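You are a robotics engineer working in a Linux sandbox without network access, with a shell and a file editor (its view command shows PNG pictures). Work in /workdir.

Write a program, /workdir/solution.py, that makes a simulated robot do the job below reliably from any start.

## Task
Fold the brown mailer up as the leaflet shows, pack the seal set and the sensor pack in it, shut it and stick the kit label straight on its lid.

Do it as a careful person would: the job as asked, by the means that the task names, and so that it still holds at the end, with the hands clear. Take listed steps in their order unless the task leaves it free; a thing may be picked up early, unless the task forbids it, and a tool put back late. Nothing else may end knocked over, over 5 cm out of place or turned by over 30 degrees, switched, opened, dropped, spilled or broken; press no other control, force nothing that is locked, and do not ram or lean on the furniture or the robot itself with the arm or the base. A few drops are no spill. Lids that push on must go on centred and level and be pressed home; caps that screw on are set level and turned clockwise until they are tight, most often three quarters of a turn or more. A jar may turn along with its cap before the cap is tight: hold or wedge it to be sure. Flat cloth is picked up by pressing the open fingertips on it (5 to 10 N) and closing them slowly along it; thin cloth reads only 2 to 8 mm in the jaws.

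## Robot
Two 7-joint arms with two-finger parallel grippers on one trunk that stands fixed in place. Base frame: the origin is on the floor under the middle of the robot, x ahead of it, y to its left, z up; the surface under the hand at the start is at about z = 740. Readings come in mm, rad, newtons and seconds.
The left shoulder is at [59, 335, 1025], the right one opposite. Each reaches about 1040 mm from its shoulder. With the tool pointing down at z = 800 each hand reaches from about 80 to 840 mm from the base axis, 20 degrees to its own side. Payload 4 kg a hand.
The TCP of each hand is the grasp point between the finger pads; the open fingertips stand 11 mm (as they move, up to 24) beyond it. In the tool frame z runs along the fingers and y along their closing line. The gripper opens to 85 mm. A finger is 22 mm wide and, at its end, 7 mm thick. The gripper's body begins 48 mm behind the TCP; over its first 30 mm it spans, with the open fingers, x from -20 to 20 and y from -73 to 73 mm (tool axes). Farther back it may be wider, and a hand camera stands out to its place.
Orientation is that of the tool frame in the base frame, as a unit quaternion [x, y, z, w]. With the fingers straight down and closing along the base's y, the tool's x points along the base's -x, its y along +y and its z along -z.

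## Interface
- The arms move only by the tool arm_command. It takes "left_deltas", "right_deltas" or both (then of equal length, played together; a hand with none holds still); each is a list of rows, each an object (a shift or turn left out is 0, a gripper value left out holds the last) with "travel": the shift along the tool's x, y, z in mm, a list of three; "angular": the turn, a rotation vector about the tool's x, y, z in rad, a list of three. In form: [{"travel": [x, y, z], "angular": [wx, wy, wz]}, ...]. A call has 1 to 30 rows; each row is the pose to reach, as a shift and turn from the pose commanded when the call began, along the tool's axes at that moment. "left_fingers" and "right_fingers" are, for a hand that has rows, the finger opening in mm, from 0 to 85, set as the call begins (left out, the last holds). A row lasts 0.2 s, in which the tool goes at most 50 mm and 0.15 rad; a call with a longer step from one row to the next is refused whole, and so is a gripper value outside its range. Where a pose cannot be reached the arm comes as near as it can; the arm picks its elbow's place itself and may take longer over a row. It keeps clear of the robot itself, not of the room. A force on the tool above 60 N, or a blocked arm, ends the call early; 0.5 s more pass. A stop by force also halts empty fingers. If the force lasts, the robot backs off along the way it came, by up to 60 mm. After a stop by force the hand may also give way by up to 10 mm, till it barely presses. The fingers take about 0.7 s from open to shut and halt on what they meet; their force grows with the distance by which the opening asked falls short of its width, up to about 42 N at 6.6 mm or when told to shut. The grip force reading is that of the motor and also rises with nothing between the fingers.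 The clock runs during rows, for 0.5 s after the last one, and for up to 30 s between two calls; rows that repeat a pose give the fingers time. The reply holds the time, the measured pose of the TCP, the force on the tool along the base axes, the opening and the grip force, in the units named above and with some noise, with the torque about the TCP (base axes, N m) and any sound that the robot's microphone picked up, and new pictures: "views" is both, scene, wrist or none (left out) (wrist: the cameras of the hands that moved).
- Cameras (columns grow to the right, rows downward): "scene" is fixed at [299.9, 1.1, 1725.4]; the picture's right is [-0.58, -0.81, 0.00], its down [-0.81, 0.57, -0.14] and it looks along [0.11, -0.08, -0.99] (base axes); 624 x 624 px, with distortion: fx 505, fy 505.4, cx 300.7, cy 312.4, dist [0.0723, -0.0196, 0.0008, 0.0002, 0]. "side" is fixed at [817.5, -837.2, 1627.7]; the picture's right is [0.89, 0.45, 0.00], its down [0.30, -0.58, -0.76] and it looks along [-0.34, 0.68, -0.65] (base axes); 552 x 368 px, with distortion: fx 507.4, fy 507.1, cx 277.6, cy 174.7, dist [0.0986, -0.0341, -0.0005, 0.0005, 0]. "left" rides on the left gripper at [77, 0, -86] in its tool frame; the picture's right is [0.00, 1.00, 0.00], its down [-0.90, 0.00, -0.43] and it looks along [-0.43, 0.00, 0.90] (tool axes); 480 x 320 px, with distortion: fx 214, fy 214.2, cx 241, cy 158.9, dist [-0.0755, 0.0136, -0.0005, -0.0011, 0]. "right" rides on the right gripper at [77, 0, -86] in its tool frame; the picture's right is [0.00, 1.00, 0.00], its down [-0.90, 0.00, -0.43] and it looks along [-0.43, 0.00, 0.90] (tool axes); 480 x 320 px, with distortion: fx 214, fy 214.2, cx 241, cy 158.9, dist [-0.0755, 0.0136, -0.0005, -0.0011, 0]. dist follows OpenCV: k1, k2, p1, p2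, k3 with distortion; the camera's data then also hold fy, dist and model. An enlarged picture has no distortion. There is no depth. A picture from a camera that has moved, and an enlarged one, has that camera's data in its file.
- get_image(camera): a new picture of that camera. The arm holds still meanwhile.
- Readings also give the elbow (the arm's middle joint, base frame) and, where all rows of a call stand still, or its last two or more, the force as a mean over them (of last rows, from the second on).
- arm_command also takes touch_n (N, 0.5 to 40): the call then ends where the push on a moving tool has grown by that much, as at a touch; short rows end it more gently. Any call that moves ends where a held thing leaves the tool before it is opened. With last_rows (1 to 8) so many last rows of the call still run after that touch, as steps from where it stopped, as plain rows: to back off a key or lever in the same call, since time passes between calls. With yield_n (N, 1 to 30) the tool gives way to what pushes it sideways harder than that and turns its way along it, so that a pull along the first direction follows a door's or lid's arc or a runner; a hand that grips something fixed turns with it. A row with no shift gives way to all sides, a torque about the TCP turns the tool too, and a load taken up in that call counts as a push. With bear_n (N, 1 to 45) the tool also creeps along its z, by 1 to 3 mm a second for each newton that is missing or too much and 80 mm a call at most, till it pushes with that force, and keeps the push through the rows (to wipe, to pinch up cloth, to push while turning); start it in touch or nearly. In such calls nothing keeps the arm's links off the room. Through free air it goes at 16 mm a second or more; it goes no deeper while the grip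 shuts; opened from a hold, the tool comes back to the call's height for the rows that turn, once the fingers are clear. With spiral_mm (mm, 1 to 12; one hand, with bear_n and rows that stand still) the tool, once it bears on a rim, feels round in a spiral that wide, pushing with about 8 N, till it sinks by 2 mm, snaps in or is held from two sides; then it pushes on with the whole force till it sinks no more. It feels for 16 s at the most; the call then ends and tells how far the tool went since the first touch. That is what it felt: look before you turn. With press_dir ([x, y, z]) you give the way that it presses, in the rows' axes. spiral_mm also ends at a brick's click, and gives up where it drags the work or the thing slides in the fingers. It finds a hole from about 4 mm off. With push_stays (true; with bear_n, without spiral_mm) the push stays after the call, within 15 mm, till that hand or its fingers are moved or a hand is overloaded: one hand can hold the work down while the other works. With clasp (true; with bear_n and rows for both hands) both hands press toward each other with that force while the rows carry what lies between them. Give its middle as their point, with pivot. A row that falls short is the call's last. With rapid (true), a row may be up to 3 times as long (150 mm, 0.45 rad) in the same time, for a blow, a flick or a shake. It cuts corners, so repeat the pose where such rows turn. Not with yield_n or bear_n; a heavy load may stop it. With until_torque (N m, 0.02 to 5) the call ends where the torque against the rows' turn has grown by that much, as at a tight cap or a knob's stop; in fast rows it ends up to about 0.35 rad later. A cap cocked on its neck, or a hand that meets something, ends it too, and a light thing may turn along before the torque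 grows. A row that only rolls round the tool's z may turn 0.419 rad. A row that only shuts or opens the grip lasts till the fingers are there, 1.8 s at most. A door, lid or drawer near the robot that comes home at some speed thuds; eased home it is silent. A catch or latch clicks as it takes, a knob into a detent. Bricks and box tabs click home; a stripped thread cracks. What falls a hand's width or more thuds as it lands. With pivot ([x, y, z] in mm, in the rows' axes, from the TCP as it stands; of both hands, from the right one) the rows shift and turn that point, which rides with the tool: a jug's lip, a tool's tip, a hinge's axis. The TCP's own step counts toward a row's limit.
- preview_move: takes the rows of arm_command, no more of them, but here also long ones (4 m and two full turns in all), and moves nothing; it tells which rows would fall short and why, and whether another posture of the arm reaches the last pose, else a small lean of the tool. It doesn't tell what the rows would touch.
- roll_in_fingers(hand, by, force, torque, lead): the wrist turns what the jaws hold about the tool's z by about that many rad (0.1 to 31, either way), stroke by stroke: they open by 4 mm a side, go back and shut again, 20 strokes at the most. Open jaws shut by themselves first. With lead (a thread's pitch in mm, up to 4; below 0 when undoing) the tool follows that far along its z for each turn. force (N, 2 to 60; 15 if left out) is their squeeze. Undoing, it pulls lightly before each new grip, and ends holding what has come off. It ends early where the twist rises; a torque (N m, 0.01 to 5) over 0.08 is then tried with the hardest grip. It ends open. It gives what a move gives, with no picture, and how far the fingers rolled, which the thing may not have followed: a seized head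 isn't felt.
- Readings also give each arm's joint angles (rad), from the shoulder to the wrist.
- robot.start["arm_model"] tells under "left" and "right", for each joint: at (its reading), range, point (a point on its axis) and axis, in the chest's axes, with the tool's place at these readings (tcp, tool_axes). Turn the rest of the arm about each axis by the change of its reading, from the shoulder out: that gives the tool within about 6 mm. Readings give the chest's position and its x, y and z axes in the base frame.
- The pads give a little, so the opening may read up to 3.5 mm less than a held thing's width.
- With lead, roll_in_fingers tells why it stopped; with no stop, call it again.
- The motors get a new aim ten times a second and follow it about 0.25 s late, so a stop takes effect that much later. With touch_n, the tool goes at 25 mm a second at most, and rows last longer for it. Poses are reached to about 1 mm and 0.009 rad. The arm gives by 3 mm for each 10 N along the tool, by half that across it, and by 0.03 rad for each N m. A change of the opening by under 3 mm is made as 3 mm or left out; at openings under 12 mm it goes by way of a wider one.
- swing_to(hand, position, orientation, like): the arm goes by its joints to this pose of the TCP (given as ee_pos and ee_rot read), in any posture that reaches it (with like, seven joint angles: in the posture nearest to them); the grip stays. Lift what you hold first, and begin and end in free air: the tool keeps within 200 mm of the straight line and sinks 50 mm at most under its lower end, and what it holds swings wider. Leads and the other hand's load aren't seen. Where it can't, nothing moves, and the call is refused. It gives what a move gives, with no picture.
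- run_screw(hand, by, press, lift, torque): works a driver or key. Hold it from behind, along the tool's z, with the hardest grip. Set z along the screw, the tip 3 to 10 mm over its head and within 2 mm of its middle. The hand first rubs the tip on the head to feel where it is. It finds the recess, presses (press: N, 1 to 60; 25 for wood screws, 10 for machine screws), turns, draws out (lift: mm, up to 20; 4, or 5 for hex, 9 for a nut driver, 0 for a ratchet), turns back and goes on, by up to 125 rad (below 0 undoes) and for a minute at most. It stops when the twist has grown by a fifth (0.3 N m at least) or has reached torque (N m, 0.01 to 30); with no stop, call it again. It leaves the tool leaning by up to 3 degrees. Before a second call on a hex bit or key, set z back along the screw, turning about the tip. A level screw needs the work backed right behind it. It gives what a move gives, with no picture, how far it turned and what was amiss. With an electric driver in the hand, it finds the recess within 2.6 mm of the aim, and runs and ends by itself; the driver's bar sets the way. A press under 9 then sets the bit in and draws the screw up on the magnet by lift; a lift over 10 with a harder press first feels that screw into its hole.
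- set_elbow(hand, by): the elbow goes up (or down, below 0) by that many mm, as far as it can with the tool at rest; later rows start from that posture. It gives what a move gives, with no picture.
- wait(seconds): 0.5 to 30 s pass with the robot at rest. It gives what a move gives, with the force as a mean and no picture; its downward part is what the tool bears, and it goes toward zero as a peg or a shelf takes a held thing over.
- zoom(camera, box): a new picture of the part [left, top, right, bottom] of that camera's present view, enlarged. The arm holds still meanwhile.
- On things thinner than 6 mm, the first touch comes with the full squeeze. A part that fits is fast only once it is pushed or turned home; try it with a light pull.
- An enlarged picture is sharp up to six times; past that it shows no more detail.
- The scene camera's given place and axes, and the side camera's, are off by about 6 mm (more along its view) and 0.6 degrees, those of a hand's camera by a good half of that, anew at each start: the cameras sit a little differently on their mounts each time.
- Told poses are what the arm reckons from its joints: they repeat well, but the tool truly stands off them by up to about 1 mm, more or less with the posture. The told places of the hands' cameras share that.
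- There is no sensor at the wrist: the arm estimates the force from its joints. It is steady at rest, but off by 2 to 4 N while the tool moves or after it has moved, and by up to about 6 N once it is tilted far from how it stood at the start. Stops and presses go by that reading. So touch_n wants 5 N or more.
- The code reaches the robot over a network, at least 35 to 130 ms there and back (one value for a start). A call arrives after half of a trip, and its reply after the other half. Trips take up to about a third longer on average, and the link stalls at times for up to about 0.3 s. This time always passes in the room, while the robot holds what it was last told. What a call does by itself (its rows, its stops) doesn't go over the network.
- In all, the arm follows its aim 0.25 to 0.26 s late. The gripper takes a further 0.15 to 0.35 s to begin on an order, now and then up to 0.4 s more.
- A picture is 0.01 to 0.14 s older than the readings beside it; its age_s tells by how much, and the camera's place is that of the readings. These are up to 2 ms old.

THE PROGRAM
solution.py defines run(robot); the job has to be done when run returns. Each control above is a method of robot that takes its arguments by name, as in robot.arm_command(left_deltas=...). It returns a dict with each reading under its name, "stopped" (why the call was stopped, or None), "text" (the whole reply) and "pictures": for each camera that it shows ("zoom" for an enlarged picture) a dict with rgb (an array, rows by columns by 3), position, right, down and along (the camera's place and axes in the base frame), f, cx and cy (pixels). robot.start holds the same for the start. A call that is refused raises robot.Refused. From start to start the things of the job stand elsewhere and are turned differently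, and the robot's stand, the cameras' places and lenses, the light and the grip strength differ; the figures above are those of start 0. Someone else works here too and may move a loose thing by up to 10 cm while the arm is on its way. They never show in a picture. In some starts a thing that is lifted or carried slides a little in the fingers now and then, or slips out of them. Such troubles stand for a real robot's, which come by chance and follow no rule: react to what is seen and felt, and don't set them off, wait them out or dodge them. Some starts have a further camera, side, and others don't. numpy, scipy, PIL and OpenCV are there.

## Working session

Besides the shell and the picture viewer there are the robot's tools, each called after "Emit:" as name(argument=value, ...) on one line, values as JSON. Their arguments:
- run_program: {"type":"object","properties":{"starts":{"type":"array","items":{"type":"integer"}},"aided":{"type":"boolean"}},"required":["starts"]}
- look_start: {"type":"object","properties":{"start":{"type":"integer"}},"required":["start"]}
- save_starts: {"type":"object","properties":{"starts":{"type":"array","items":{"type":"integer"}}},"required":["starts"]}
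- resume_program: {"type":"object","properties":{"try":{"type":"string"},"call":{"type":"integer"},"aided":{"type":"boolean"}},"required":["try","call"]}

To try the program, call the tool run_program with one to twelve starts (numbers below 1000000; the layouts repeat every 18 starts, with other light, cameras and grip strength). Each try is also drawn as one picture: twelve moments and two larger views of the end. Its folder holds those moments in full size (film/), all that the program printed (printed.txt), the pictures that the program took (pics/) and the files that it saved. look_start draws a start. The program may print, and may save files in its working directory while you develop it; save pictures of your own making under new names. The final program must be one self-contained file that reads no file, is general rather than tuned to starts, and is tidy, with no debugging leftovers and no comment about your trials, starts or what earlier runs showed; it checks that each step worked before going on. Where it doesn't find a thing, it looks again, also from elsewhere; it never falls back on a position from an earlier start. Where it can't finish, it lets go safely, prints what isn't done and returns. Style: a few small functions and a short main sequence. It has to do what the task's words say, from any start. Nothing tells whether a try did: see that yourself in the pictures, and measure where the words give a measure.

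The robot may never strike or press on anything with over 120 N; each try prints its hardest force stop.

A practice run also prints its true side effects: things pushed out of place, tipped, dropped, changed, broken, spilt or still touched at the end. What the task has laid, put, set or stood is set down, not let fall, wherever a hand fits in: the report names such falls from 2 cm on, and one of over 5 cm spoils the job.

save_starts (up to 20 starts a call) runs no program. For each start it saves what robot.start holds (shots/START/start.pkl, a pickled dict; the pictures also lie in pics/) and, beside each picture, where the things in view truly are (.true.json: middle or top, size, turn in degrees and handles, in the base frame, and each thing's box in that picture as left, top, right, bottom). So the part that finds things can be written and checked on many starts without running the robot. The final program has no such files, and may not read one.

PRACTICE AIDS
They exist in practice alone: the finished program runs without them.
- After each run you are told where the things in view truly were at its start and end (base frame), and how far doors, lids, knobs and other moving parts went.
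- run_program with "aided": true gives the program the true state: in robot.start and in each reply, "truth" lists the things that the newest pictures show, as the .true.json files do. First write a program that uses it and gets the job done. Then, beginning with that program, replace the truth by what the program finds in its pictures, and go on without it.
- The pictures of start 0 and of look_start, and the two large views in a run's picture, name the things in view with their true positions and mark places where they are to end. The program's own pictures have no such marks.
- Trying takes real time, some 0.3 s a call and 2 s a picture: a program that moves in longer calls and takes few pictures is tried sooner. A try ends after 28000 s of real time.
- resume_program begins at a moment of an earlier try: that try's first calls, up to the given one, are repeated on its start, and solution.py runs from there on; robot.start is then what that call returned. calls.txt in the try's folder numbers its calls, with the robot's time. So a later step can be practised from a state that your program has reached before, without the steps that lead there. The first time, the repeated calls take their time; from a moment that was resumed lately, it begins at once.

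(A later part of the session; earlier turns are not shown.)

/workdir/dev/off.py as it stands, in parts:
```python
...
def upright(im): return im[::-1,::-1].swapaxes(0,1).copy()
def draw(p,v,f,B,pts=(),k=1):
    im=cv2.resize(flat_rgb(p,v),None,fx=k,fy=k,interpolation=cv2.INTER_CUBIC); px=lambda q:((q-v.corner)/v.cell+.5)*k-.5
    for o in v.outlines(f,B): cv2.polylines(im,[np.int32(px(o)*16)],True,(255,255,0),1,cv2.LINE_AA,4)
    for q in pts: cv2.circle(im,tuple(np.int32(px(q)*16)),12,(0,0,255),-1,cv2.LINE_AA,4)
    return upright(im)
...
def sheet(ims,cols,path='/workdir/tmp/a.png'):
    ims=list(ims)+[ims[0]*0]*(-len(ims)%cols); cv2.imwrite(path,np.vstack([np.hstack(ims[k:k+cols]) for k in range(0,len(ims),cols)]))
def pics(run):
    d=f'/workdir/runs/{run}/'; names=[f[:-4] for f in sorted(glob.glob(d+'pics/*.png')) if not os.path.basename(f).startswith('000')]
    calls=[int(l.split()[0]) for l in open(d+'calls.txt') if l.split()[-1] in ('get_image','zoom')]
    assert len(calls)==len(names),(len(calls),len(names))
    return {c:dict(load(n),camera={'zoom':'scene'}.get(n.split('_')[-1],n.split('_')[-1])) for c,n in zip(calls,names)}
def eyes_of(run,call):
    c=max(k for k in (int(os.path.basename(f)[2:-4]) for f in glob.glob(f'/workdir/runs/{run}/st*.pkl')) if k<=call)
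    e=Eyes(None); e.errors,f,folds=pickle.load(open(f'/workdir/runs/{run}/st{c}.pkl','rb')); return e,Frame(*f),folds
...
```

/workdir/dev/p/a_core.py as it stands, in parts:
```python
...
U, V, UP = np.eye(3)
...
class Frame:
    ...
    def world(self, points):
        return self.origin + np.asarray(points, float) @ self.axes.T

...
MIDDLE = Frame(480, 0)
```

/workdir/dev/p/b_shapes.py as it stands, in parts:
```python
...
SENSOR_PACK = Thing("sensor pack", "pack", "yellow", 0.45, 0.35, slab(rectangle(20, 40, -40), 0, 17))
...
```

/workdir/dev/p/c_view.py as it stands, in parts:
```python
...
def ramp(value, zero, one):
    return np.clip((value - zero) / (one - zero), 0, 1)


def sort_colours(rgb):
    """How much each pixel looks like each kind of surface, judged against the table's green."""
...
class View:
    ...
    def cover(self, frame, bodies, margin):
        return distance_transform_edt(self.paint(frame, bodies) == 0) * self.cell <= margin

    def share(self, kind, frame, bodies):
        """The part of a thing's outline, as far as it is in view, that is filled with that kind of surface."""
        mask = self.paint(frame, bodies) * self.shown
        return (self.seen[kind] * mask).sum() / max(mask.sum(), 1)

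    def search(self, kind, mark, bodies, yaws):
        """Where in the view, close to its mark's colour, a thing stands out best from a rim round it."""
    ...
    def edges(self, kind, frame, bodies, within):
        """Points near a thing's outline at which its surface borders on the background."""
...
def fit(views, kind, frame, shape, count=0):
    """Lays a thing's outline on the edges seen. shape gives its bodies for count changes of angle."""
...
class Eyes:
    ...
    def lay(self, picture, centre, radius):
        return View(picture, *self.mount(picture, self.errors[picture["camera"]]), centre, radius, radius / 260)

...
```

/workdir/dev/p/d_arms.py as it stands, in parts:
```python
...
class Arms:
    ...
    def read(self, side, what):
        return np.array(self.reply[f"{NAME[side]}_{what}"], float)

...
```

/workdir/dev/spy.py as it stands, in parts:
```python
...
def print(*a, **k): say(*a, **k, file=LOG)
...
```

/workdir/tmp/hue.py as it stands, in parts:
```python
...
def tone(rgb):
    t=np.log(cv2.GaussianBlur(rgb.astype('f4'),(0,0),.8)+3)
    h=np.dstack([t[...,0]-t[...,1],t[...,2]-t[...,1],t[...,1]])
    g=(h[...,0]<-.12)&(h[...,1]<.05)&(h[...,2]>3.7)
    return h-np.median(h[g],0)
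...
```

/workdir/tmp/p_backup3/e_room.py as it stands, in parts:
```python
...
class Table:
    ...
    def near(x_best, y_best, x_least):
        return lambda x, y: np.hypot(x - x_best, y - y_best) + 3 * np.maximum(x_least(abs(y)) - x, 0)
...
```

View /workdir/runs/072_start27/film.png

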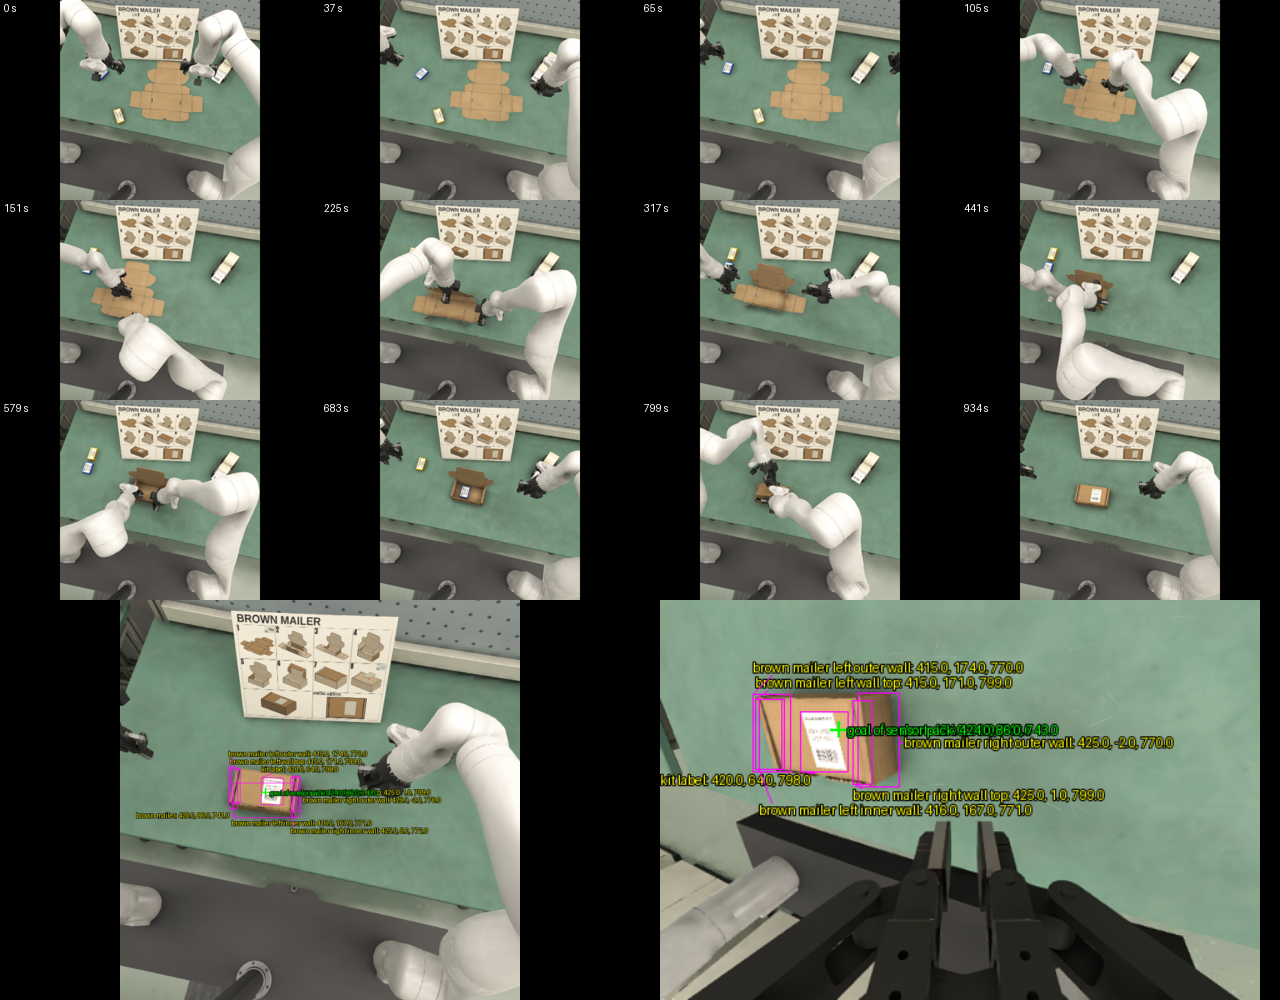

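```bash
cd /workdir/dev; cat off.py; cat fdbg.py; ls ../runs/072_start21/pics | sed -n '1,60p' | tr '\n' ' '; grep -n "" ../runs/072_start21/calls.txt | sed -n '56,72p' | cut -c1-150
```

```text
"""Offline helpers: exec this."""
import pickle,json,glob,time,sys,os
exec(''.join(open(f).read() for f in sorted(glob.glob('/workdir/dev/p/*.py'))))
np.set_printoptions(precision=1,suppress=True,linewidth=200)
def mk(p,centre,radius,cell): return View(p,np.array(p['position']),np.array([p['right'],p['down'],p['along']]).T,centre,radius,cell)
def load(path):
    p=json.load(open(path+'.json')); p['rgb']=cv2.imread(path+'.png')[...,::-1].copy(); return p
def flat_rgb(p,v):
    n=len(v.seen['table']); t=np.arange(n)*v.cell; G=np.dstack([*np.meshgrid(v.corner[0]+t,v.corner[1]+t),np.full((n,n),v.level)])
    r=((G-v.eye)@v.axes); x,y=r[...,0]/r[...,2],r[...,1]/r[...,2]; k=p.get('dist',[0]*5); r2=x*x+y*y; b=1+r2*(k[0]+r2*k[1])
    return cv2.remap(p['rgb'][...,::-1].copy(),(p['cx']+p['f']*x*b).astype('f4'),(p['cy']+p.get('fy',p['f'])*y*b).astype('f4'),1)
def upright(im): return im[::-1,::-1].swapaxes(0,1).copy()
def draw(p,v,f,B,pts=(),k=1):
    im=cv2.resize(flat_rgb(p,v),None,fx=k,fy=k,interpolation=cv2.INTER_CUBIC); px=lambda q:((q-v.corner)/v.cell+.5)*k-.5
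    for o in v.outlines(f,B): cv2.polylines(im,[np.int32(px(o)*16)],True,(255,255,0),1,cv2.LINE_AA,4)
    for q in pts: cv2.circle(im,tuple(np.int32(px(q)*16)),12,(0,0,255),-1,cv2.LINE_AA,4)
    return upright(im)
def shot(i):
    S=pickle.load(open(f'/workdir/shots/{i}/start.pkl','rb')); T={t['name']:t for f in glob.glob(f'/workdir/shots/{i}/pics/*.true.json') for t in json.load(open(f))['things']}
    return S,T
def sheet(ims,cols,path='/workdir/tmp/a.png'):
    ims=list(ims)+[ims[0]*0]*(-len(ims)%cols); cv2.imwrite(path,np.vstack([np.hstack(ims[k:k+cols]) for k in range(0,len(ims),cols)]))
def pics(run):
    d=f'/workdir/runs/{run}/'; names=[f[:-4] for f in sorted(glob.glob(d+'pics/*.png')) if not os.path.basename(f).startswith('000')]
    calls=[int(l.split()[0]) for l in open(d+'calls.txt') if l.split()[-1] in ('get_image','zoom')]
    assert len(calls)==len(names),(len(calls),len(names))
    return {c:dict(load(n),camera={'zoom':'scene'}.get(n.split('_')[-1],n.split('_')[-1])) for c,n in zip(calls,names)}
def eyes_of(run,call):
    c=max(k for k in (int(os.path.basename(f)[2:-4]) for f in glob.glob(f'/workdir/runs/{run}/st*.pkl')) if k<=call)
    e=Eyes(None); e.errors,f,folds=pickle.load(open(f'/workdir/runs/{run}/st{c}.pkl','rb')); return e,Frame(*f),folds
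def show(run,calls,cols=3,size=(480,320)):
    P=pics(run); sheet([cv2.putText(cv2.resize(P[c]['rgb'][...,::-1].copy(),size),str(c),(4,16),0,.6,(0,255,255),2) for c in calls],cols)
def fdbg(self, thing, picture, near, radius):
    level = thing.top * UP
    place = self.lay(picture, near.world(level), radius).search(thing.kind, thing.mark, thing.bodies, range(-175, 0, 5))
    view = self.lay(picture, place.world(level), 130)
    place = fit([view], thing.kind, place, lambda _: thing.bodies[:2])[0]
    rim = view.cover(place, thing.bodies[:1], 12) & ~view.cover(place, thing.bodies, 4)
    ground = sum(view.seen[kind][rim].mean() for kind in thing.grounds)
    filled, marked = (view.share(kind, place, thing.bodies) for kind in (thing.kind, thing.mark))
    x, y = (view.edges(thing.kind, place, thing.bodies[:1], 2.5) - place.origin[:2]).T
    print(f'({place.x:.0f},{place.y:.0f},{place.yaw:.0f}) fill {filled:.2f} mark {marked:.2f} ground {ground:.2f} outline {len(np.unique(np.degrees(np.arctan2(y, x)) // 10)) / 36:.2f}')
    cls=np.uint8(255*np.dstack([view.seen[thing.kind],view.seen['table'],view.seen['card']]))
    return np.vstack([cv2.resize(draw(picture,view,place,thing.bodies),(260,260)),cv2.resize(upright(cls),(260,260))])
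000_left.json 000_left.png 000_right.json 000_right.png 000_scene.json 000_scene.png 000_side.json 000_side.png 008_scene.json 008_scene.png 009_left.json 009_left.png 010_right.json 010_right.png 013_scene.json 013_scene.png 014_left.json 014_left.png 015_right.json 015_right.png 018_scene.json 018_scene.png 019_left.json 019_left.png 020_right.json 020_right.png 021_zoom.json 021_zoom.png 022_zoom.json 022_zoom.png 025_scene.json 025_scene.png 026_left.json 026_left.png 028_left.json 028_left.png 037_scene.json 037_scene.png 038_left.json 038_left.png 040_left.json 040_left.png 052_scene.json 052_scene.png 053_left.json 053_left.png 055_scene.json 055_scene.png 056_left.json 056_left.png 058_left.json 058_left.png 070_scene.json 070_scene.png 071_left.json 071_left.png 073_scene.json 073_scene.png 074_left.json 074_left.png 56:56 94.2 s arm_command
57:57 95.8 s arm_command
58:58 98.1 s arm_command
59:59 98.2 s get_image
60:60 98.2 s get_image
61:61 100.2 s arm_command
62:62 100.3 s get_image
63:63 100.3 s get_image
64:64 102.5 s arm_command
65:65 102.6 s get_image
66:66 102.7 s get_image
67:67 105.6 s arm_command
68:68 105.7 s get_image
69:69 105.8 s get_image
70:70 106.1 s zoom
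71:71 109.4 s arm_command
72:72 109.5 s zoom
```

```bash
cd /workdir/dev; cat > fdbg.py <<'P'
def fdbg(self, thing, picture, near, radius):
    level = thing.top * UP
    place = self.lay(picture, near.world(level), radius).search(thing.kind, thing.mark, thing.bodies, range(-175, 0, 5))
    view = self.lay(picture, place.world(level), 130)
    place = fit([view], thing.kind, place, lambda _: thing.bodies[:2])[0]
    rim = view.cover(place, thing.bodies[:1], 12) & ~view.cover(place, thing.bodies, 4)
    table, card, spilt = (view.seen[kind][rim].mean() for kind in ("table", "card", thing.kind))
    filled, marked = (view.share(kind, place, thing.bodies) for kind in (thing.kind, thing.mark))
    x, y = (view.edges(thing.kind, place, thing.bodies[:1], 2.5) - place.origin[:2]).T
    print(f'({place.x:.0f},{place.y:.0f},{place.yaw:.0f}) fill {filled:.2f} mark {marked:.2f} ground {table+card:.2f} spilt {spilt:.2f} outline {len(np.unique(np.degrees(np.arctan2(y, x)) // 10)) / 36:.2f}')
    cls=np.uint8(255*np.dstack([view.seen[thing.kind],view.seen['table'],view.seen['card']]))
    return np.vstack([cv2.resize(draw(picture,view,place,thing.bodies),(260,260)),cv2.resize(upright(cls),(260,260))])
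P
python3 - <<'P'
exec(open('off.py').read()); exec(open('fdbg.py').read())
ims=[]
run='072_start21'; P=pics(run); e,f,_=eyes_of(run,70)
for c in (59,60,63,66,69): ims.append(fdbg(e,SENSOR_PACK,P[c],MIDDLE,650))
e,f,_=eyes_of(run,389); ims.append(fdbg(e,SENSOR_PACK,P[389],f,110))
run='072_start28'; P=pics(run); e,f,_=eyes_of(run,70)
for c in (49,50,53,56,59): ims.append(fdbg(e,SENSOR_PACK,P[c],MIDDLE,650))
run='072_start27'; P=pics(run); e,f,_=eyes_of(run,353); ims.append(fdbg(e,SENSOR_PACK,P[353],f,110))
sheet(ims,6)
P
```

```text
(145,-155,-5) fill 0.00 mark 0.00 ground 0.22 spilt 0.02 outline 0.00
(541,510,-91) fill 0.92 mark 0.26 ground 0.40 spilt 0.00 outline 0.36
(488,-460,-21) fill 0.42 mark 0.42 ground 0.29 spilt 0.00 outline 0.22
(540,514,-52) fill 0.28 mark 0.28 ground 0.22 spilt 0.00 outline 0.06
(541,509,-91) fill 0.89 mark 0.29 ground 0.54 spilt 0.00 outline 0.58
(403,-80,-90) fill 0.00 mark 0.00 ground 0.75 spilt 0.00 outline 0.00
(-130,-595,-175) fill 0.00 mark 0.00 ground 0.00 spilt 0.00 outline 0.00
(540,493,-89) fill 0.88 mark 0.16 ground 0.49 spilt 0.00 outline 0.50
(541,469,-40) fill 0.35 mark 0.01 ground 0.67 spilt 0.29 outline 0.22
(539,495,-90) fill 0.90 mark 0.39 ground 0.29 spilt 0.00 outline 0.22
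(542,490,-90) fill 0.85 mark 0.25 ground 0.64 spilt 0.00 outline 0.78
(414,-81,-90) fill 0.00 mark 0.00 ground 0.75 spilt 0.00 outline 0.00
```

View /workdir/tmp/a.png

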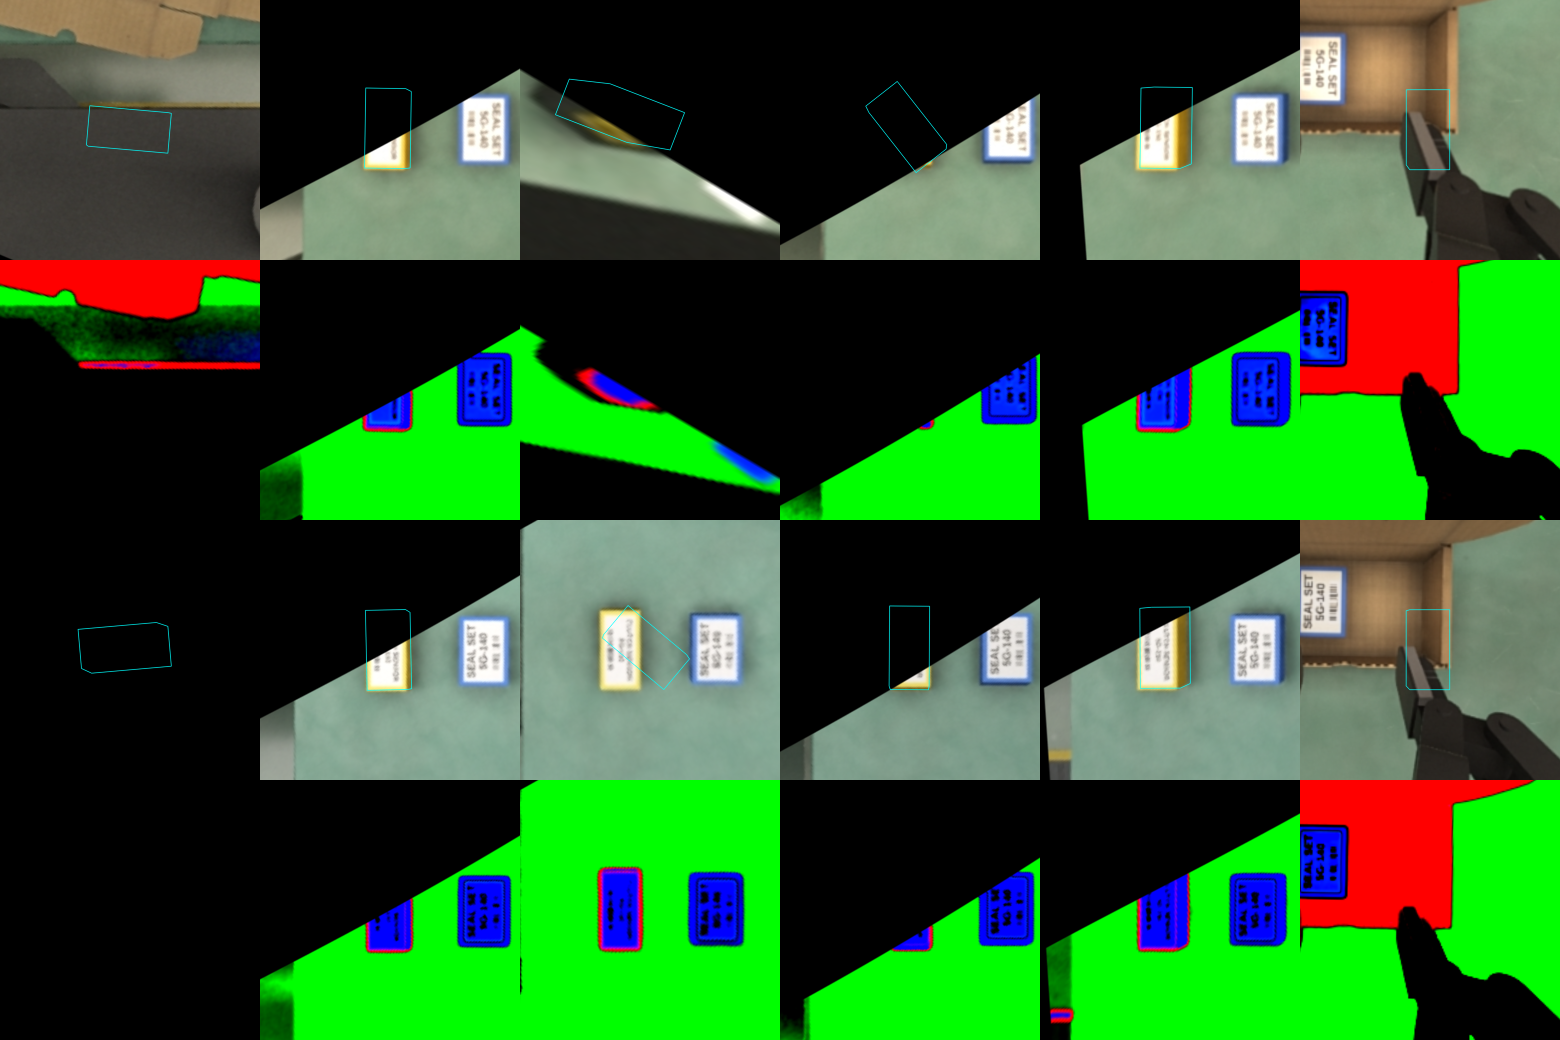

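```bash
cd /workdir/runs; sed -n '/^37[3-9] /p;/^38[0-9] /p;/^39[0-9] /p' 072_start21/joints.txt | sed -E 's/( -?[0-9]\.[0-9]{2}){7}//g' | cut -c1-110; echo; sed -n '/^3[34][0-9] /p;/^35[0-9] /p' 072_start27/joints.txt | sed -E 's/( -?[0-9]\.[0-9]{2}){7}//g' | cut -c1-110; echo;  sed -n '/^31[6-9] /p;/^3[23][0-9] /p;/^34[0-9] /p' 072_start28/joints.txt | sed -E 's/( -?[0-9]\.[0-9]{2}){7}//g' | cut -c1-110; grep -E "#3[1-9]" 072_start2[178]/log.txt | cut -c1-200
```

```text
374 look_around:553 l [ 540.  200. 1045.] F[-0. -1.  1.] w57 | r [ 456. -268.  963.] F[-1. -2.  0.] w30 |
377 close_in:635 l [531. 512. 840.] F[0. 2. 1.] w65 | r [ 456. -268.  963.] F[-1. -2. -0.] w30 |
379 pick:652 l [529. 506. 792.] F[1. 2. 1.] w65 | r [ 456. -268.  963.] F[-1. -2. -0.] w30 |
380 pick:653 l [528. 506. 769.] F[0. 0. 1.] w65 | r [ 456. -268.  963.] F[-1. -2. -0.] w30 |
381 pick:653 l [528. 506. 769.] F[ 1. -0.  2.] w40 | r [ 456. -268.  963.] F[-1. -2. -0.] w30 |
382 pack_in:984 l [493. 301. 806.] F[0. 1. 1.] w35 | r [ 456. -268.  963.] F[-1. -2.  0.] w30 |
383 pack_in:989 l [493. 301. 806.] F[0. 0. 0.] w47 | r [ 456. -268.  963.] F[-1. -2. -0.] w30 |
384 pack_in:991 l [468. 325. 893.] F[ 2.  1. -0.] w47 | r [ 456. -268.  963.] F[-1. -2. -0.] w30 |
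385 relax:480 l [462. 268. 964.] F[0. 1. 0.] w47 | r [ 456. -268.  963.] F[-1. -2.  0.] w30 |
386 relax:483 l [462. 268. 963.] F[-0. -2. -1.] w47 | r [ 456. -268.  963.] F[-1. -1.  1.] w30 |
388 lies_well:966 l [414.  -0. 912.] F[ 1. -0. -2.] w47 | r [ 456. -268.  963.] F[-1. -1.  1.] w30 |
390 relax:480 l [462. 268. 963.] F[ 2. -0.  1.] w47 | r [ 456. -268.  963.] F[-1. -1.  1.] w30 |
391 relax:483 l [462. 268. 963.] F[-0.  0. -0.] w47 | r [ 456. -268.  963.] F[-2. -1.  1.] w30 |
393 look_around:553 l [ 450.  330. 1045.] F[1. 0. 1.] w47 | r [ 456. -268.  963.] F[-1. -2.  1.] w30 |
396 close_in:635 l [501. 346. 840.] F[0. 1. 1.] w66 | r [ 456. -268.  963.] F[-1. -1.  1.] w30 |
398 pick:652 l [501. 346. 792.] F[1. 1. 0.] w66 | r [ 456. -268.  963.] F[-1. -1.  1.] w30 |
399 pick:653 l [501. 347. 769.] F[-0. -0.  1.] w66 | r [ 456. -268.  963.] F[-2. -1.  1.] w30 |

330 relax:480 l [464. 268. 963.] F[-1.  0. -1.] w57 | r [ 456. -268.  963.] F[ 2. -0.  1.] w30 |
331 relax:483 l [464. 268. 963.] F[-0.  1. -2.] w57 | r [ 456. -268.  963.] F[ 1. -0.  1.] w30 |
333 lies_well:966 l [412.   1. 912.] F[-1.  0. -1.] w57 | r [ 456. -268.  963.] F[-1.  0.  1.] w30 |
335 relax:480 l [464. 268. 963.] F[-1.  0. -1.] w57 | r [ 456. -268.  963.] F[ 0. -0.  1.] w30 |
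336 relax:483 l [463. 268. 963.] F[ 2.  2. -1.] w57 | r [ 456. -268.  963.] F[ 0. -0.  0.] w30 |
338 look_around:553 l [ 450.  330. 1044.] F[ 1. -1. -1.] w57 | r [ 456. -268.  963.] F[ 1. -0.  0.] w30 |
341 close_in:635 l [627. 393. 840.] F[-1.  2. -1.] w66 | r [ 456. -268.  963.] F[2. 0. 1.] w30 |
343 pick:652 l [627. 397. 791.] F[-2. -0.  0.] w66 | r [ 456. -268.  963.] F[2. 0. 1.] w30 |
344 pick:653 l [627. 397. 770.] F[0. 1. 0.] w66 | r [ 456. -268.  963.] F[1. 0. 1.] w30 |
345 pick:653 l [627. 398. 770.] F[-0.  1.  0.] w40 | r [ 456. -268.  963.] F[1. 0. 1.] w30 |
346 pack_in:984 l [548. 296. 806.] F[-1.  0. -1.] w35 | r [ 456. -268.  963.] F[2. 0. 1.] w30 |
347 pack_in:989 l [548. 296. 805.] F[-0.  1. -1.] w47 | r [ 456. -268.  963.] F[1. 0. 1.] w30 |
348 pack_in:991 l [524. 322. 893.] F[-1.  0. -2.] w47 | r [ 456. -268.  963.] F[1. 1. 2.] w30 |
349 relax:480 l [463. 269. 963.] F[-0.  0. -2.] w47 | r [ 456. -268.  963.] F[1. 1. 2.] w30 |
350 relax:483 l [463. 268. 963.] F[ 0.  2. -2.] w47 | r [ 456. -268.  963.] F[ 1. -0.  1.] w30 |
352 lies_well:966 l [413.   0. 912.] F[-1.  1. -1.] w47 | r [ 456. -268.  963.] F[ 0. -1.  2.] w30 |
354 relax:480 l [463. 268. 963.] F[-1. -1. -2.] w47 | r [ 456. -268.  963.] F[ 0. -0.  2.] w30 |
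355 relax:483 l [463. 268. 963.] F[-0.  1. -2.] w47 | r [ 456. -268.  963.] F[ 1. -1.  1.] w30 |
357 look_around:553 l [ 450.  330. 1044.] F[-0.  0.  0.] w47 | r [ 456. -268.  963.] F[ 1. -1. -0.] w30 |

316 relax:480 l [458. 269. 962.] F[ 1. -3. -1.] w0 | r [406. -42. 792.] F[ 0. -1.  2.] w3 |
317 relax:483 l [459. 268. 962.] F[ 0. -2.  1.] w0 | r [406. -43. 792.] F[ 0. -1.  1.] w3 |
318 free_front:851 l [459. 268. 962.] F[ 0. -2.  1.] w0 | r [406. -43. 795.] F[ 0. -1.  1.] w30 |
319 free_front:852 l [459. 268. 962.] F[-0. -2.  1.] w0 | r [ 377. -157.  893.] F[-0.  0.  1.] w30 |
320 relax:480 l [459. 268. 962.] F[ 0. -2.  1.] w0 | r [ 458. -268.  963.] F[ 0. -0.  2.] w30 |
321 relax:483 l [459. 268. 962.] F[ 0. -3.  2.] w0 | r [ 457. -268.  962.] F[-0. -1.  1.] w30 |
326 look_around:553 l [ 450.  330. 1044.] F[-0. -3.  1.] w0 | r [ 457. -268.  962.] F[-0. -1.  0.] w30 |
329 close_in:635 l [528. 395. 838.] F[ 0. -2.  1.] w76 | r [ 457. -268.  962.] F[-0. -1.  1.] w30 |
331 pick:652 l [531. 396. 790.] F[ 1. -2.  1.] w76 | r [ 457. -268.  962.] F[-0. -1.  1.] w30 |
332 pick:653 l [531. 397. 767.] F[ 1. -2.  2.] w76 | r [ 457. -268.  962.] F[-0. -1.  0.] w30 |
333 pick:653 l [531. 397. 767.] F[ 1. -2.  2.] w46 | r [ 457. -268.  962.] F[-0. -1.  0.] w30 |
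334 pick:655 l [531. 397. 767.] F[ 1. -2.  2.] w76 | r [ 457. -268.  962.] F[-0. -1.  1.] w30 |
335 pick:656 l [531. 397. 909.] F[-0. -4. -1.] w76 | r [ 457. -268.  962.] F[-0. -0. -0.] w30 |
337 look_around:553 l [ 450.  330. 1044.] F[ 1. -2.  2.] w76 | r [ 457. -268.  962.] F[-0. -1. -0.] w30 |
340 close_in:635 l [445. 377. 838.] F[ 2. -3.  1.] w76 | r [ 457. -268.  962.] F[ 0. -0. -0.] w30 |
342 pick:652 l [447. 378. 790.] F[ 2. -3.  2.] w76 | r [ 457. -268.  962.] F[ 0. -0.  0.] w30 |
343 pick:653 l [447. 379. 767.] F[ 1. -2.  2.] w76 | r [ 457. -268.  962.] F[ 0. -0.  0.] w30 |
344 pick:653 l [447. 379. 768.] F[ 1. -2.  2.] w50 | r [ 457. -268.  962.] F[ 0. -0.  0.] w30 |
345 pack_in:984 l [475. 204. 804.] F[-0. -3. -2.] w50 | r [ 457. -268.  962.] F[ 0. -0.  0.] w30 |
347 pack_in:987 l [446.   8. 829.] F[-2. -2.  1.] w50 | r [ 457. -268.  962.] F[ 0. -0. -0.] w30 |
348 pack_in:988 l [452.  24. 776.] F[-0. -2.  3.] w50 | r [ 457. -268.  962.] F[ 0. -0. -0.] w30 |
349 pack_in:989 l [452.  24. 776.] F[-1. -2.  2.] w58 | r [ 457. -268.  962.] F[ 0. -0. -0.] w30 |
072_start21/log.txt: #35 close_in:636 seal (619,137,-6) err[ 3.7 -0.1 -0.5]
072_start21/log.txt:   !#328 press_tab:911 heard: click
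072_start21/log.txt: #345 look_around:554 seal (541,409,-89) err[ 3.3 -0.9  0.7]
072_start21/log.txt: #367 look_around:554 sens None err
072_start21/log.txt: #370 look_around:554 sens None err
072_start21/log.txt: #373 look_around:554 sens None err
072_start21/log.txt: #376 look_around:554 sens (541,511,-92) err[ 3.4  3.5 -1.8]
072_start21/log.txt: #389 lies_well:967 sens None err
072_start21/log.txt:   RETRY #391 pack the sensor pack
072_start27/log.txt: #31 close_in:636 seal (523,308,-117) err[-3.6  0.8  0.6]
072_start27/log.txt:   RETRY #38 set the seal set aside
072_start27/log.txt: #318 look_around:554 seal (542,394,-90) err[-2.4 -4.1  0.2]
072_start27/log.txt: #320 close_in:636 seal (541,397,-90) err[-3.3 -0.9  0.3]
072_start27/log.txt: #340 look_around:554 sens (638,393,-89) err[-2.3 -3.5  1.2]
072_start27/log.txt: #353 lies_well:967 sens None err
072_start27/log.txt:   RETRY #355 pack the sensor pack
072_start27/log.txt: #359 look_around:554 sens (583,323,-89) err[-1.6 -3.2  1.2]
072_start27/log.txt: #361 close_in:636 sens (582,326,-90) err[-3.   0.4  0.3]
072_start27/log.txt: #375 lies_well:967 sens (459,-32,-91) err[-3.8  1.9  1.1]
072_start27/log.txt: #380 t723 grip_lid:1043 (459,-0,-91) err[ 2.2 -0.   0.3] lid~-4 | B=89 lid=-3 lfe=89 lbe=89 lO=90 lT=91 lI=89 rT=78
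072_start28/log.txt:room (368,100,-90) room (385,100,-90) room (355,100,-90) room (405,100,-90) room (455,0,-90) room (435,100,-90) room (540,398,-90)    RETRY #32 set the seal set aside
072_start28/log.txt: #35 look_around:554 seal (539,395,-90) err[-0.1 -3.3  0.4]
072_start28/log.txt:   !#311 press_tab:911 heard: click
072_start28/log.txt: #328 look_around:554 seal (538,395,-90) err[-0.8 -3.2 -0.1]
072_start28/log.txt:   RETRY #335 pack the seal set
072_start28/log.txt: #382 t688 grip_lid:1043 (459,1,-90) err[ 0.2 -0.7  0.1] lid~-12 | B=89 lid=-3 lfe=89 lbe=89 lO=90 lT=80 lI=99
```

```bash
cd /workdir/dev; cat fstat.py; python3 - <<'P'
exec(open('off.py').read())
def tones(rgb):
    red, green, blue = cv2.split(np.log(cv2.GaussianBlur(rgb.astype(np.float32), (0, 0), 0.7) + 3))
    table = (red - green < -0.12) & (blue - green < 0.05) & (green > 3.7)
    return [tone - np.median(tone[table]) for tone in (red - green, blue - green, green)]
np.set_printoptions(precision=2)
P=pics('072_start28'); rgb=P[53]['rgb']; w,c,l=tones(rgb); s=sort_colours(rgb)
ys,xs=np.nonzero(s['blue']>.9); print(xs.mean(),ys.mean())
cv2.imwrite('/workdir/tmp/a.png',cv2.resize(np.hstack([rgb[...,::-1],pics('072_start29')[9]['rgb'][...,::-1]]),None,fx=1.6,fy=1.6))
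m=(s['card']>.5)|(s['yellow']>.3); m[130:]=0; ys,xs=np.nonzero(m); y=int(np.median(ys)); x0,x1=xs.min(),xs.max(); print(y,x0,x1)
for x in range(x0-3,min(x0+30,x1+3)): print(x,rgb[y,x],np.array([w[y,x],c[y,x],l[y,x]]))
for r in ('072_start29','072_start28','072_start21'):
  for k,p in list(pics(r).items())[:9]:
    w,c,l=tones(p['rgb']); m=cv2.erode(np.uint8((w-c>.4)&(c>-.45)&(l>-1)),np.ones((9,9)))>0
    if m.sum()>100: print(r,k,p['camera'],'card warm',np.percentile(w[m],[2,50,98]),'cool',np.percentile(c[m],[2,50,98]),'light',np.percentile(l[m],[2,50,98]))
P
```

```text
"""Features of true and false finds in the survey pictures and the start shots."""
exec(open('/workdir/dev/off.py').read())
from multiprocessing import Pool
cv2.setNumThreads(1)
def feats(self, thing, picture, near, radius):
    level = thing.top * UP
    place = self.lay(picture, near.world(level), radius).search(thing.kind, thing.mark, thing.bodies, range(-175, 0, 5))
    view = self.lay(picture, place.world(level), 130)
    place = fit([view], thing.kind, place, lambda _: thing.bodies[:2])[0]
    rim = view.cover(place, thing.bodies[:1], 12) & ~view.cover(place, thing.bodies, 4)
    x, y = (view.edges(thing.kind, place, thing.bodies[:1], 2.5) - place.origin[:2]).T
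    return place, dict(fill=view.share(thing.kind, place, thing.bodies), mark=view.share(thing.mark, place, thing.bodies), table=view.seen['table'][rim].mean(), card=view.seen['card'][rim].mean(),
        own=view.seen[thing.kind][rim].mean(), outline=len(np.unique(np.degrees(np.arctan2(y, x)) // 10)) / 36, shown=view.shown[view.paint(place,thing.bodies[:1])>0].mean())
def job(r):
    out=[]
    if isinstance(r,int):
        S,T=shot(r); e=Eyes(None); P={c:dict(p,camera=c) for c,p in S['pictures'].items() if c!='side'}
    else:
        T=shot(int(r.split('start')[1])%18)[1]; e=eyes_of(r,20)[0]; P={c:p for c,p in pics(r).items() if c<=18}
    for c,p in P.items():
        for th in (SEAL_SET,SENSOR_PACK,LABEL):
            try: f,F=feats(e,th,p,MIDDLE,650)
            except Exception as x: print(r,c,th.name,repr(x)); continue
            t=T.get(th.name)
            if t: out.append((r,c,p['camera'],th.name,np.hypot(f.x-t['centre'][0],f.y-t['centre'][1]),abs(wrap(f.yaw-t['yaw']-90*(th is not LABEL),180)),F))
    return out
if __name__=='__main__':
    R=[os.path.basename(d) for d in sorted(glob.glob('/workdir/runs/0[6-9]*')) if os.path.exists(d+'/st20.pkl') and os.path.basename(d)>='064' and open(d+'/calls.txt').read().count('\n')>25 and open(d+'/joints.txt').readline().startswith('1 relax')]
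    print(R)
    with Pool(8) as pool: res=sum(pool.map(job,R+list(range(36)),1),[])
    pickle.dump(res,open('/workdir/tmp/fstat.pkl','wb'))
258.05699481865287 121.90155440414507Traceback (most recent call last):
  File "<stdin>", line 9, in <module>
KeyError: 9
```

View /workdir/tmp/a.png

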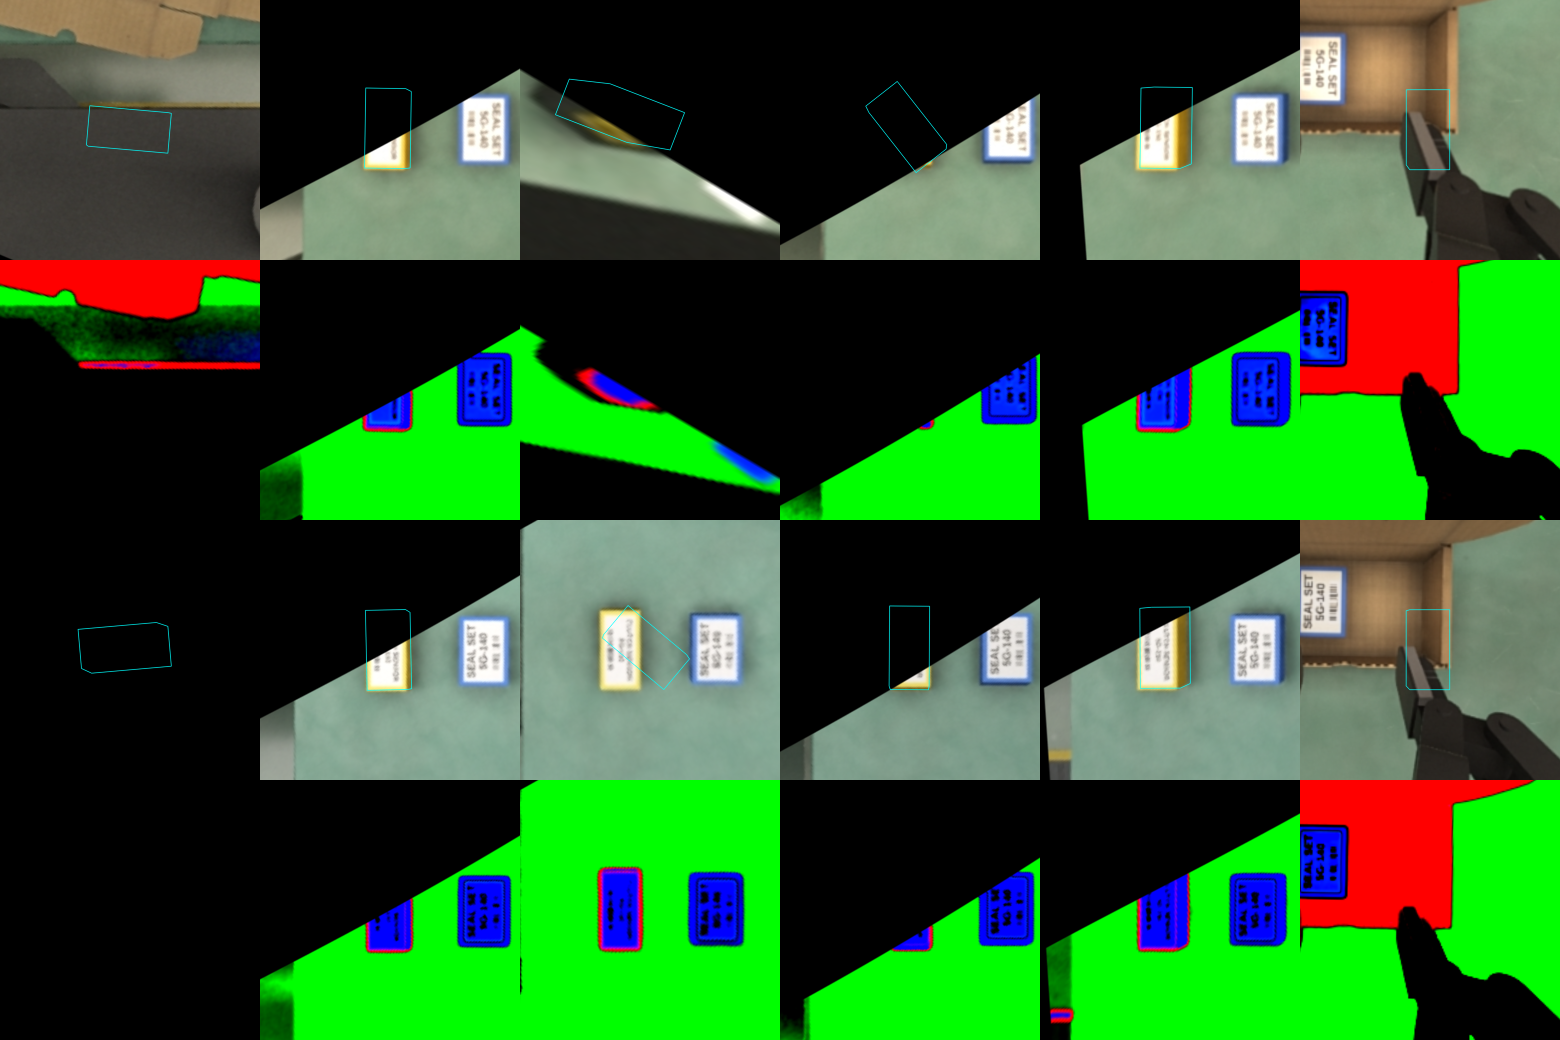

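```bash
cd /workdir/dev; cat > tones.py <<'P'
def tones(rgb):
    red, green, blue = cv2.split(np.log(cv2.GaussianBlur(rgb.astype(np.float32), (0, 0), 0.7) + 3))
    table = (red - green < -0.12) & (blue - green < 0.05) & (green > 3.7)
    return [tone - np.median(tone[table]) for tone in (red - green, blue - green, green)]
P
python3 - <<'P'
exec(open('off.py').read()); exec(open('tones.py').read())
np.set_printoptions(precision=2)
P=pics('072_start28'); rgb=P[53]['rgb']; w,c,l=tones(rgb); s=sort_colours(rgb)
y=122
for x in range(192,226): 
    if w[y,x]>.08: print(x,rgb[y,x],np.array([w[y,x],c[y,x],l[y,x]]))
for r in ('072_start29','072_start28','072_start21'):
  for k,p in list(pics(r).items())[3:6]:
    w,c,l=tones(p['rgb']); m=cv2.erode(np.uint8((w-c>.3)&(c>-.45)&(l>-1)),np.ones((9,9)))>0
    if m.sum()>100: print(r,k,p['camera'],'card warm',np.percentile(w[m],[2,50,98]),'cool',np.percentile(c[m],[2,50,98]),'light',np.percentile(l[m],[2,50,98]))
P
```

```text
198 [124 141 107] [ 0.11 -0.16 -0.08]
199 [134 146  98] [ 0.15 -0.24 -0.02]
200 [169 173 110] [ 0.2  -0.29  0.09]
201 [200 198 123] [ 0.23 -0.32  0.19]
202 [224 216 133] [ 0.25 -0.32  0.26]
203 [238 228 143] [ 0.26 -0.3   0.32]
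204 [245 234 155] [ 0.26 -0.25  0.36]
205 [248 238 170] [ 0.26 -0.19  0.39]
206 [252 244 189] [ 0.25 -0.13  0.41]
207 [255 248 208] [ 0.25 -0.06  0.42]
208 [254 249 221] [ 0.24 -0.01  0.42]
209 [248 243 226] [0.24 0.03 0.39]
210 [241 236 223] [0.24 0.05 0.36]
211 [233 228 216] [0.24 0.05 0.36]
212 [247 242 223] [0.25 0.02 0.39]
213 [254 247 209] [ 0.25 -0.06  0.41]
214 [250 241 176] [ 0.26 -0.18  0.39]
215 [238 228 145] [ 0.26 -0.29  0.32]
216 [204 198 119] [ 0.24 -0.35  0.17]
217 [139 140  85] [ 0.21 -0.33 -0.08]
218 [101 112  79] [ 0.14 -0.22 -0.28]
072_start29 11 scene card warm [0.34 0.43 0.49] cool [-0.23 -0.16 -0.03] light [-0.25  0.13  0.19]
072_start29 12 left card warm [0.4  0.41 0.48] cool [-0.24 -0.16 -0.14] light [-0.62  0.08  0.13]
072_start29 13 right card warm [0.4  0.41 0.49] cool [-0.25 -0.16 -0.14] light [-0.28  0.08  0.12]
072_start28 11 scene card warm [0.33 0.41 0.48] cool [-0.23 -0.16 -0.03] light [-0.31  0.08  0.13]
072_start28 12 left card warm [0.37 0.39 0.43] cool [-0.19 -0.15 -0.13] light [-0.61  0.04  0.09]
072_start28 13 right card warm [0.37 0.38 0.45] cool [-0.27 -0.15 -0.13] light [-0.49  0.06  0.11]
072_start21 11 scene card warm [0.33 0.42 0.49] cool [-0.23 -0.17 -0.04] light [-0.26  0.1   0.17]
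072_start21 12 left card warm [0.39 0.4  0.42] cool [-0.17 -0.16 -0.13] light [-0.51  0.08  0.12]
072_start21 13 right card warm [0.39 0.4  0.46] cool [-0.23 -0.16 -0.14] light [-0.59  0.07  0.14]
```

```bash
cd /workdir/dev; python3 - <<'P'
exec(open('off.py').read()); exec(open('tones.py').read())
ims=[]
for r,calls in (('072_start28',(53,36,353,374)),('072_start21',(378,408)),('072_start27',(342,375)),('072_start29',(12,36))):
    P=pics(r)
    for c in calls:
        c=min((k for k in P if P[k]['camera']=='left'),key=lambda k:abs(k-c)); rgb=P[c]['rgb']; w,co,l=tones(rgb); s=sort_colours(rgb)
        y=ramp(co,-.15,-.3)*ramp(w+co,.1,-.02)*ramp(l,-1.2,-.8)
        ims.append(np.vstack([cv2.resize(a,(312,208)) for a in (rgb[...,::-1],np.uint8(255*np.dstack([s['yellow'],y,s['card']])))]))
sheet(ims,5)
P
```

```text
(no output)
```

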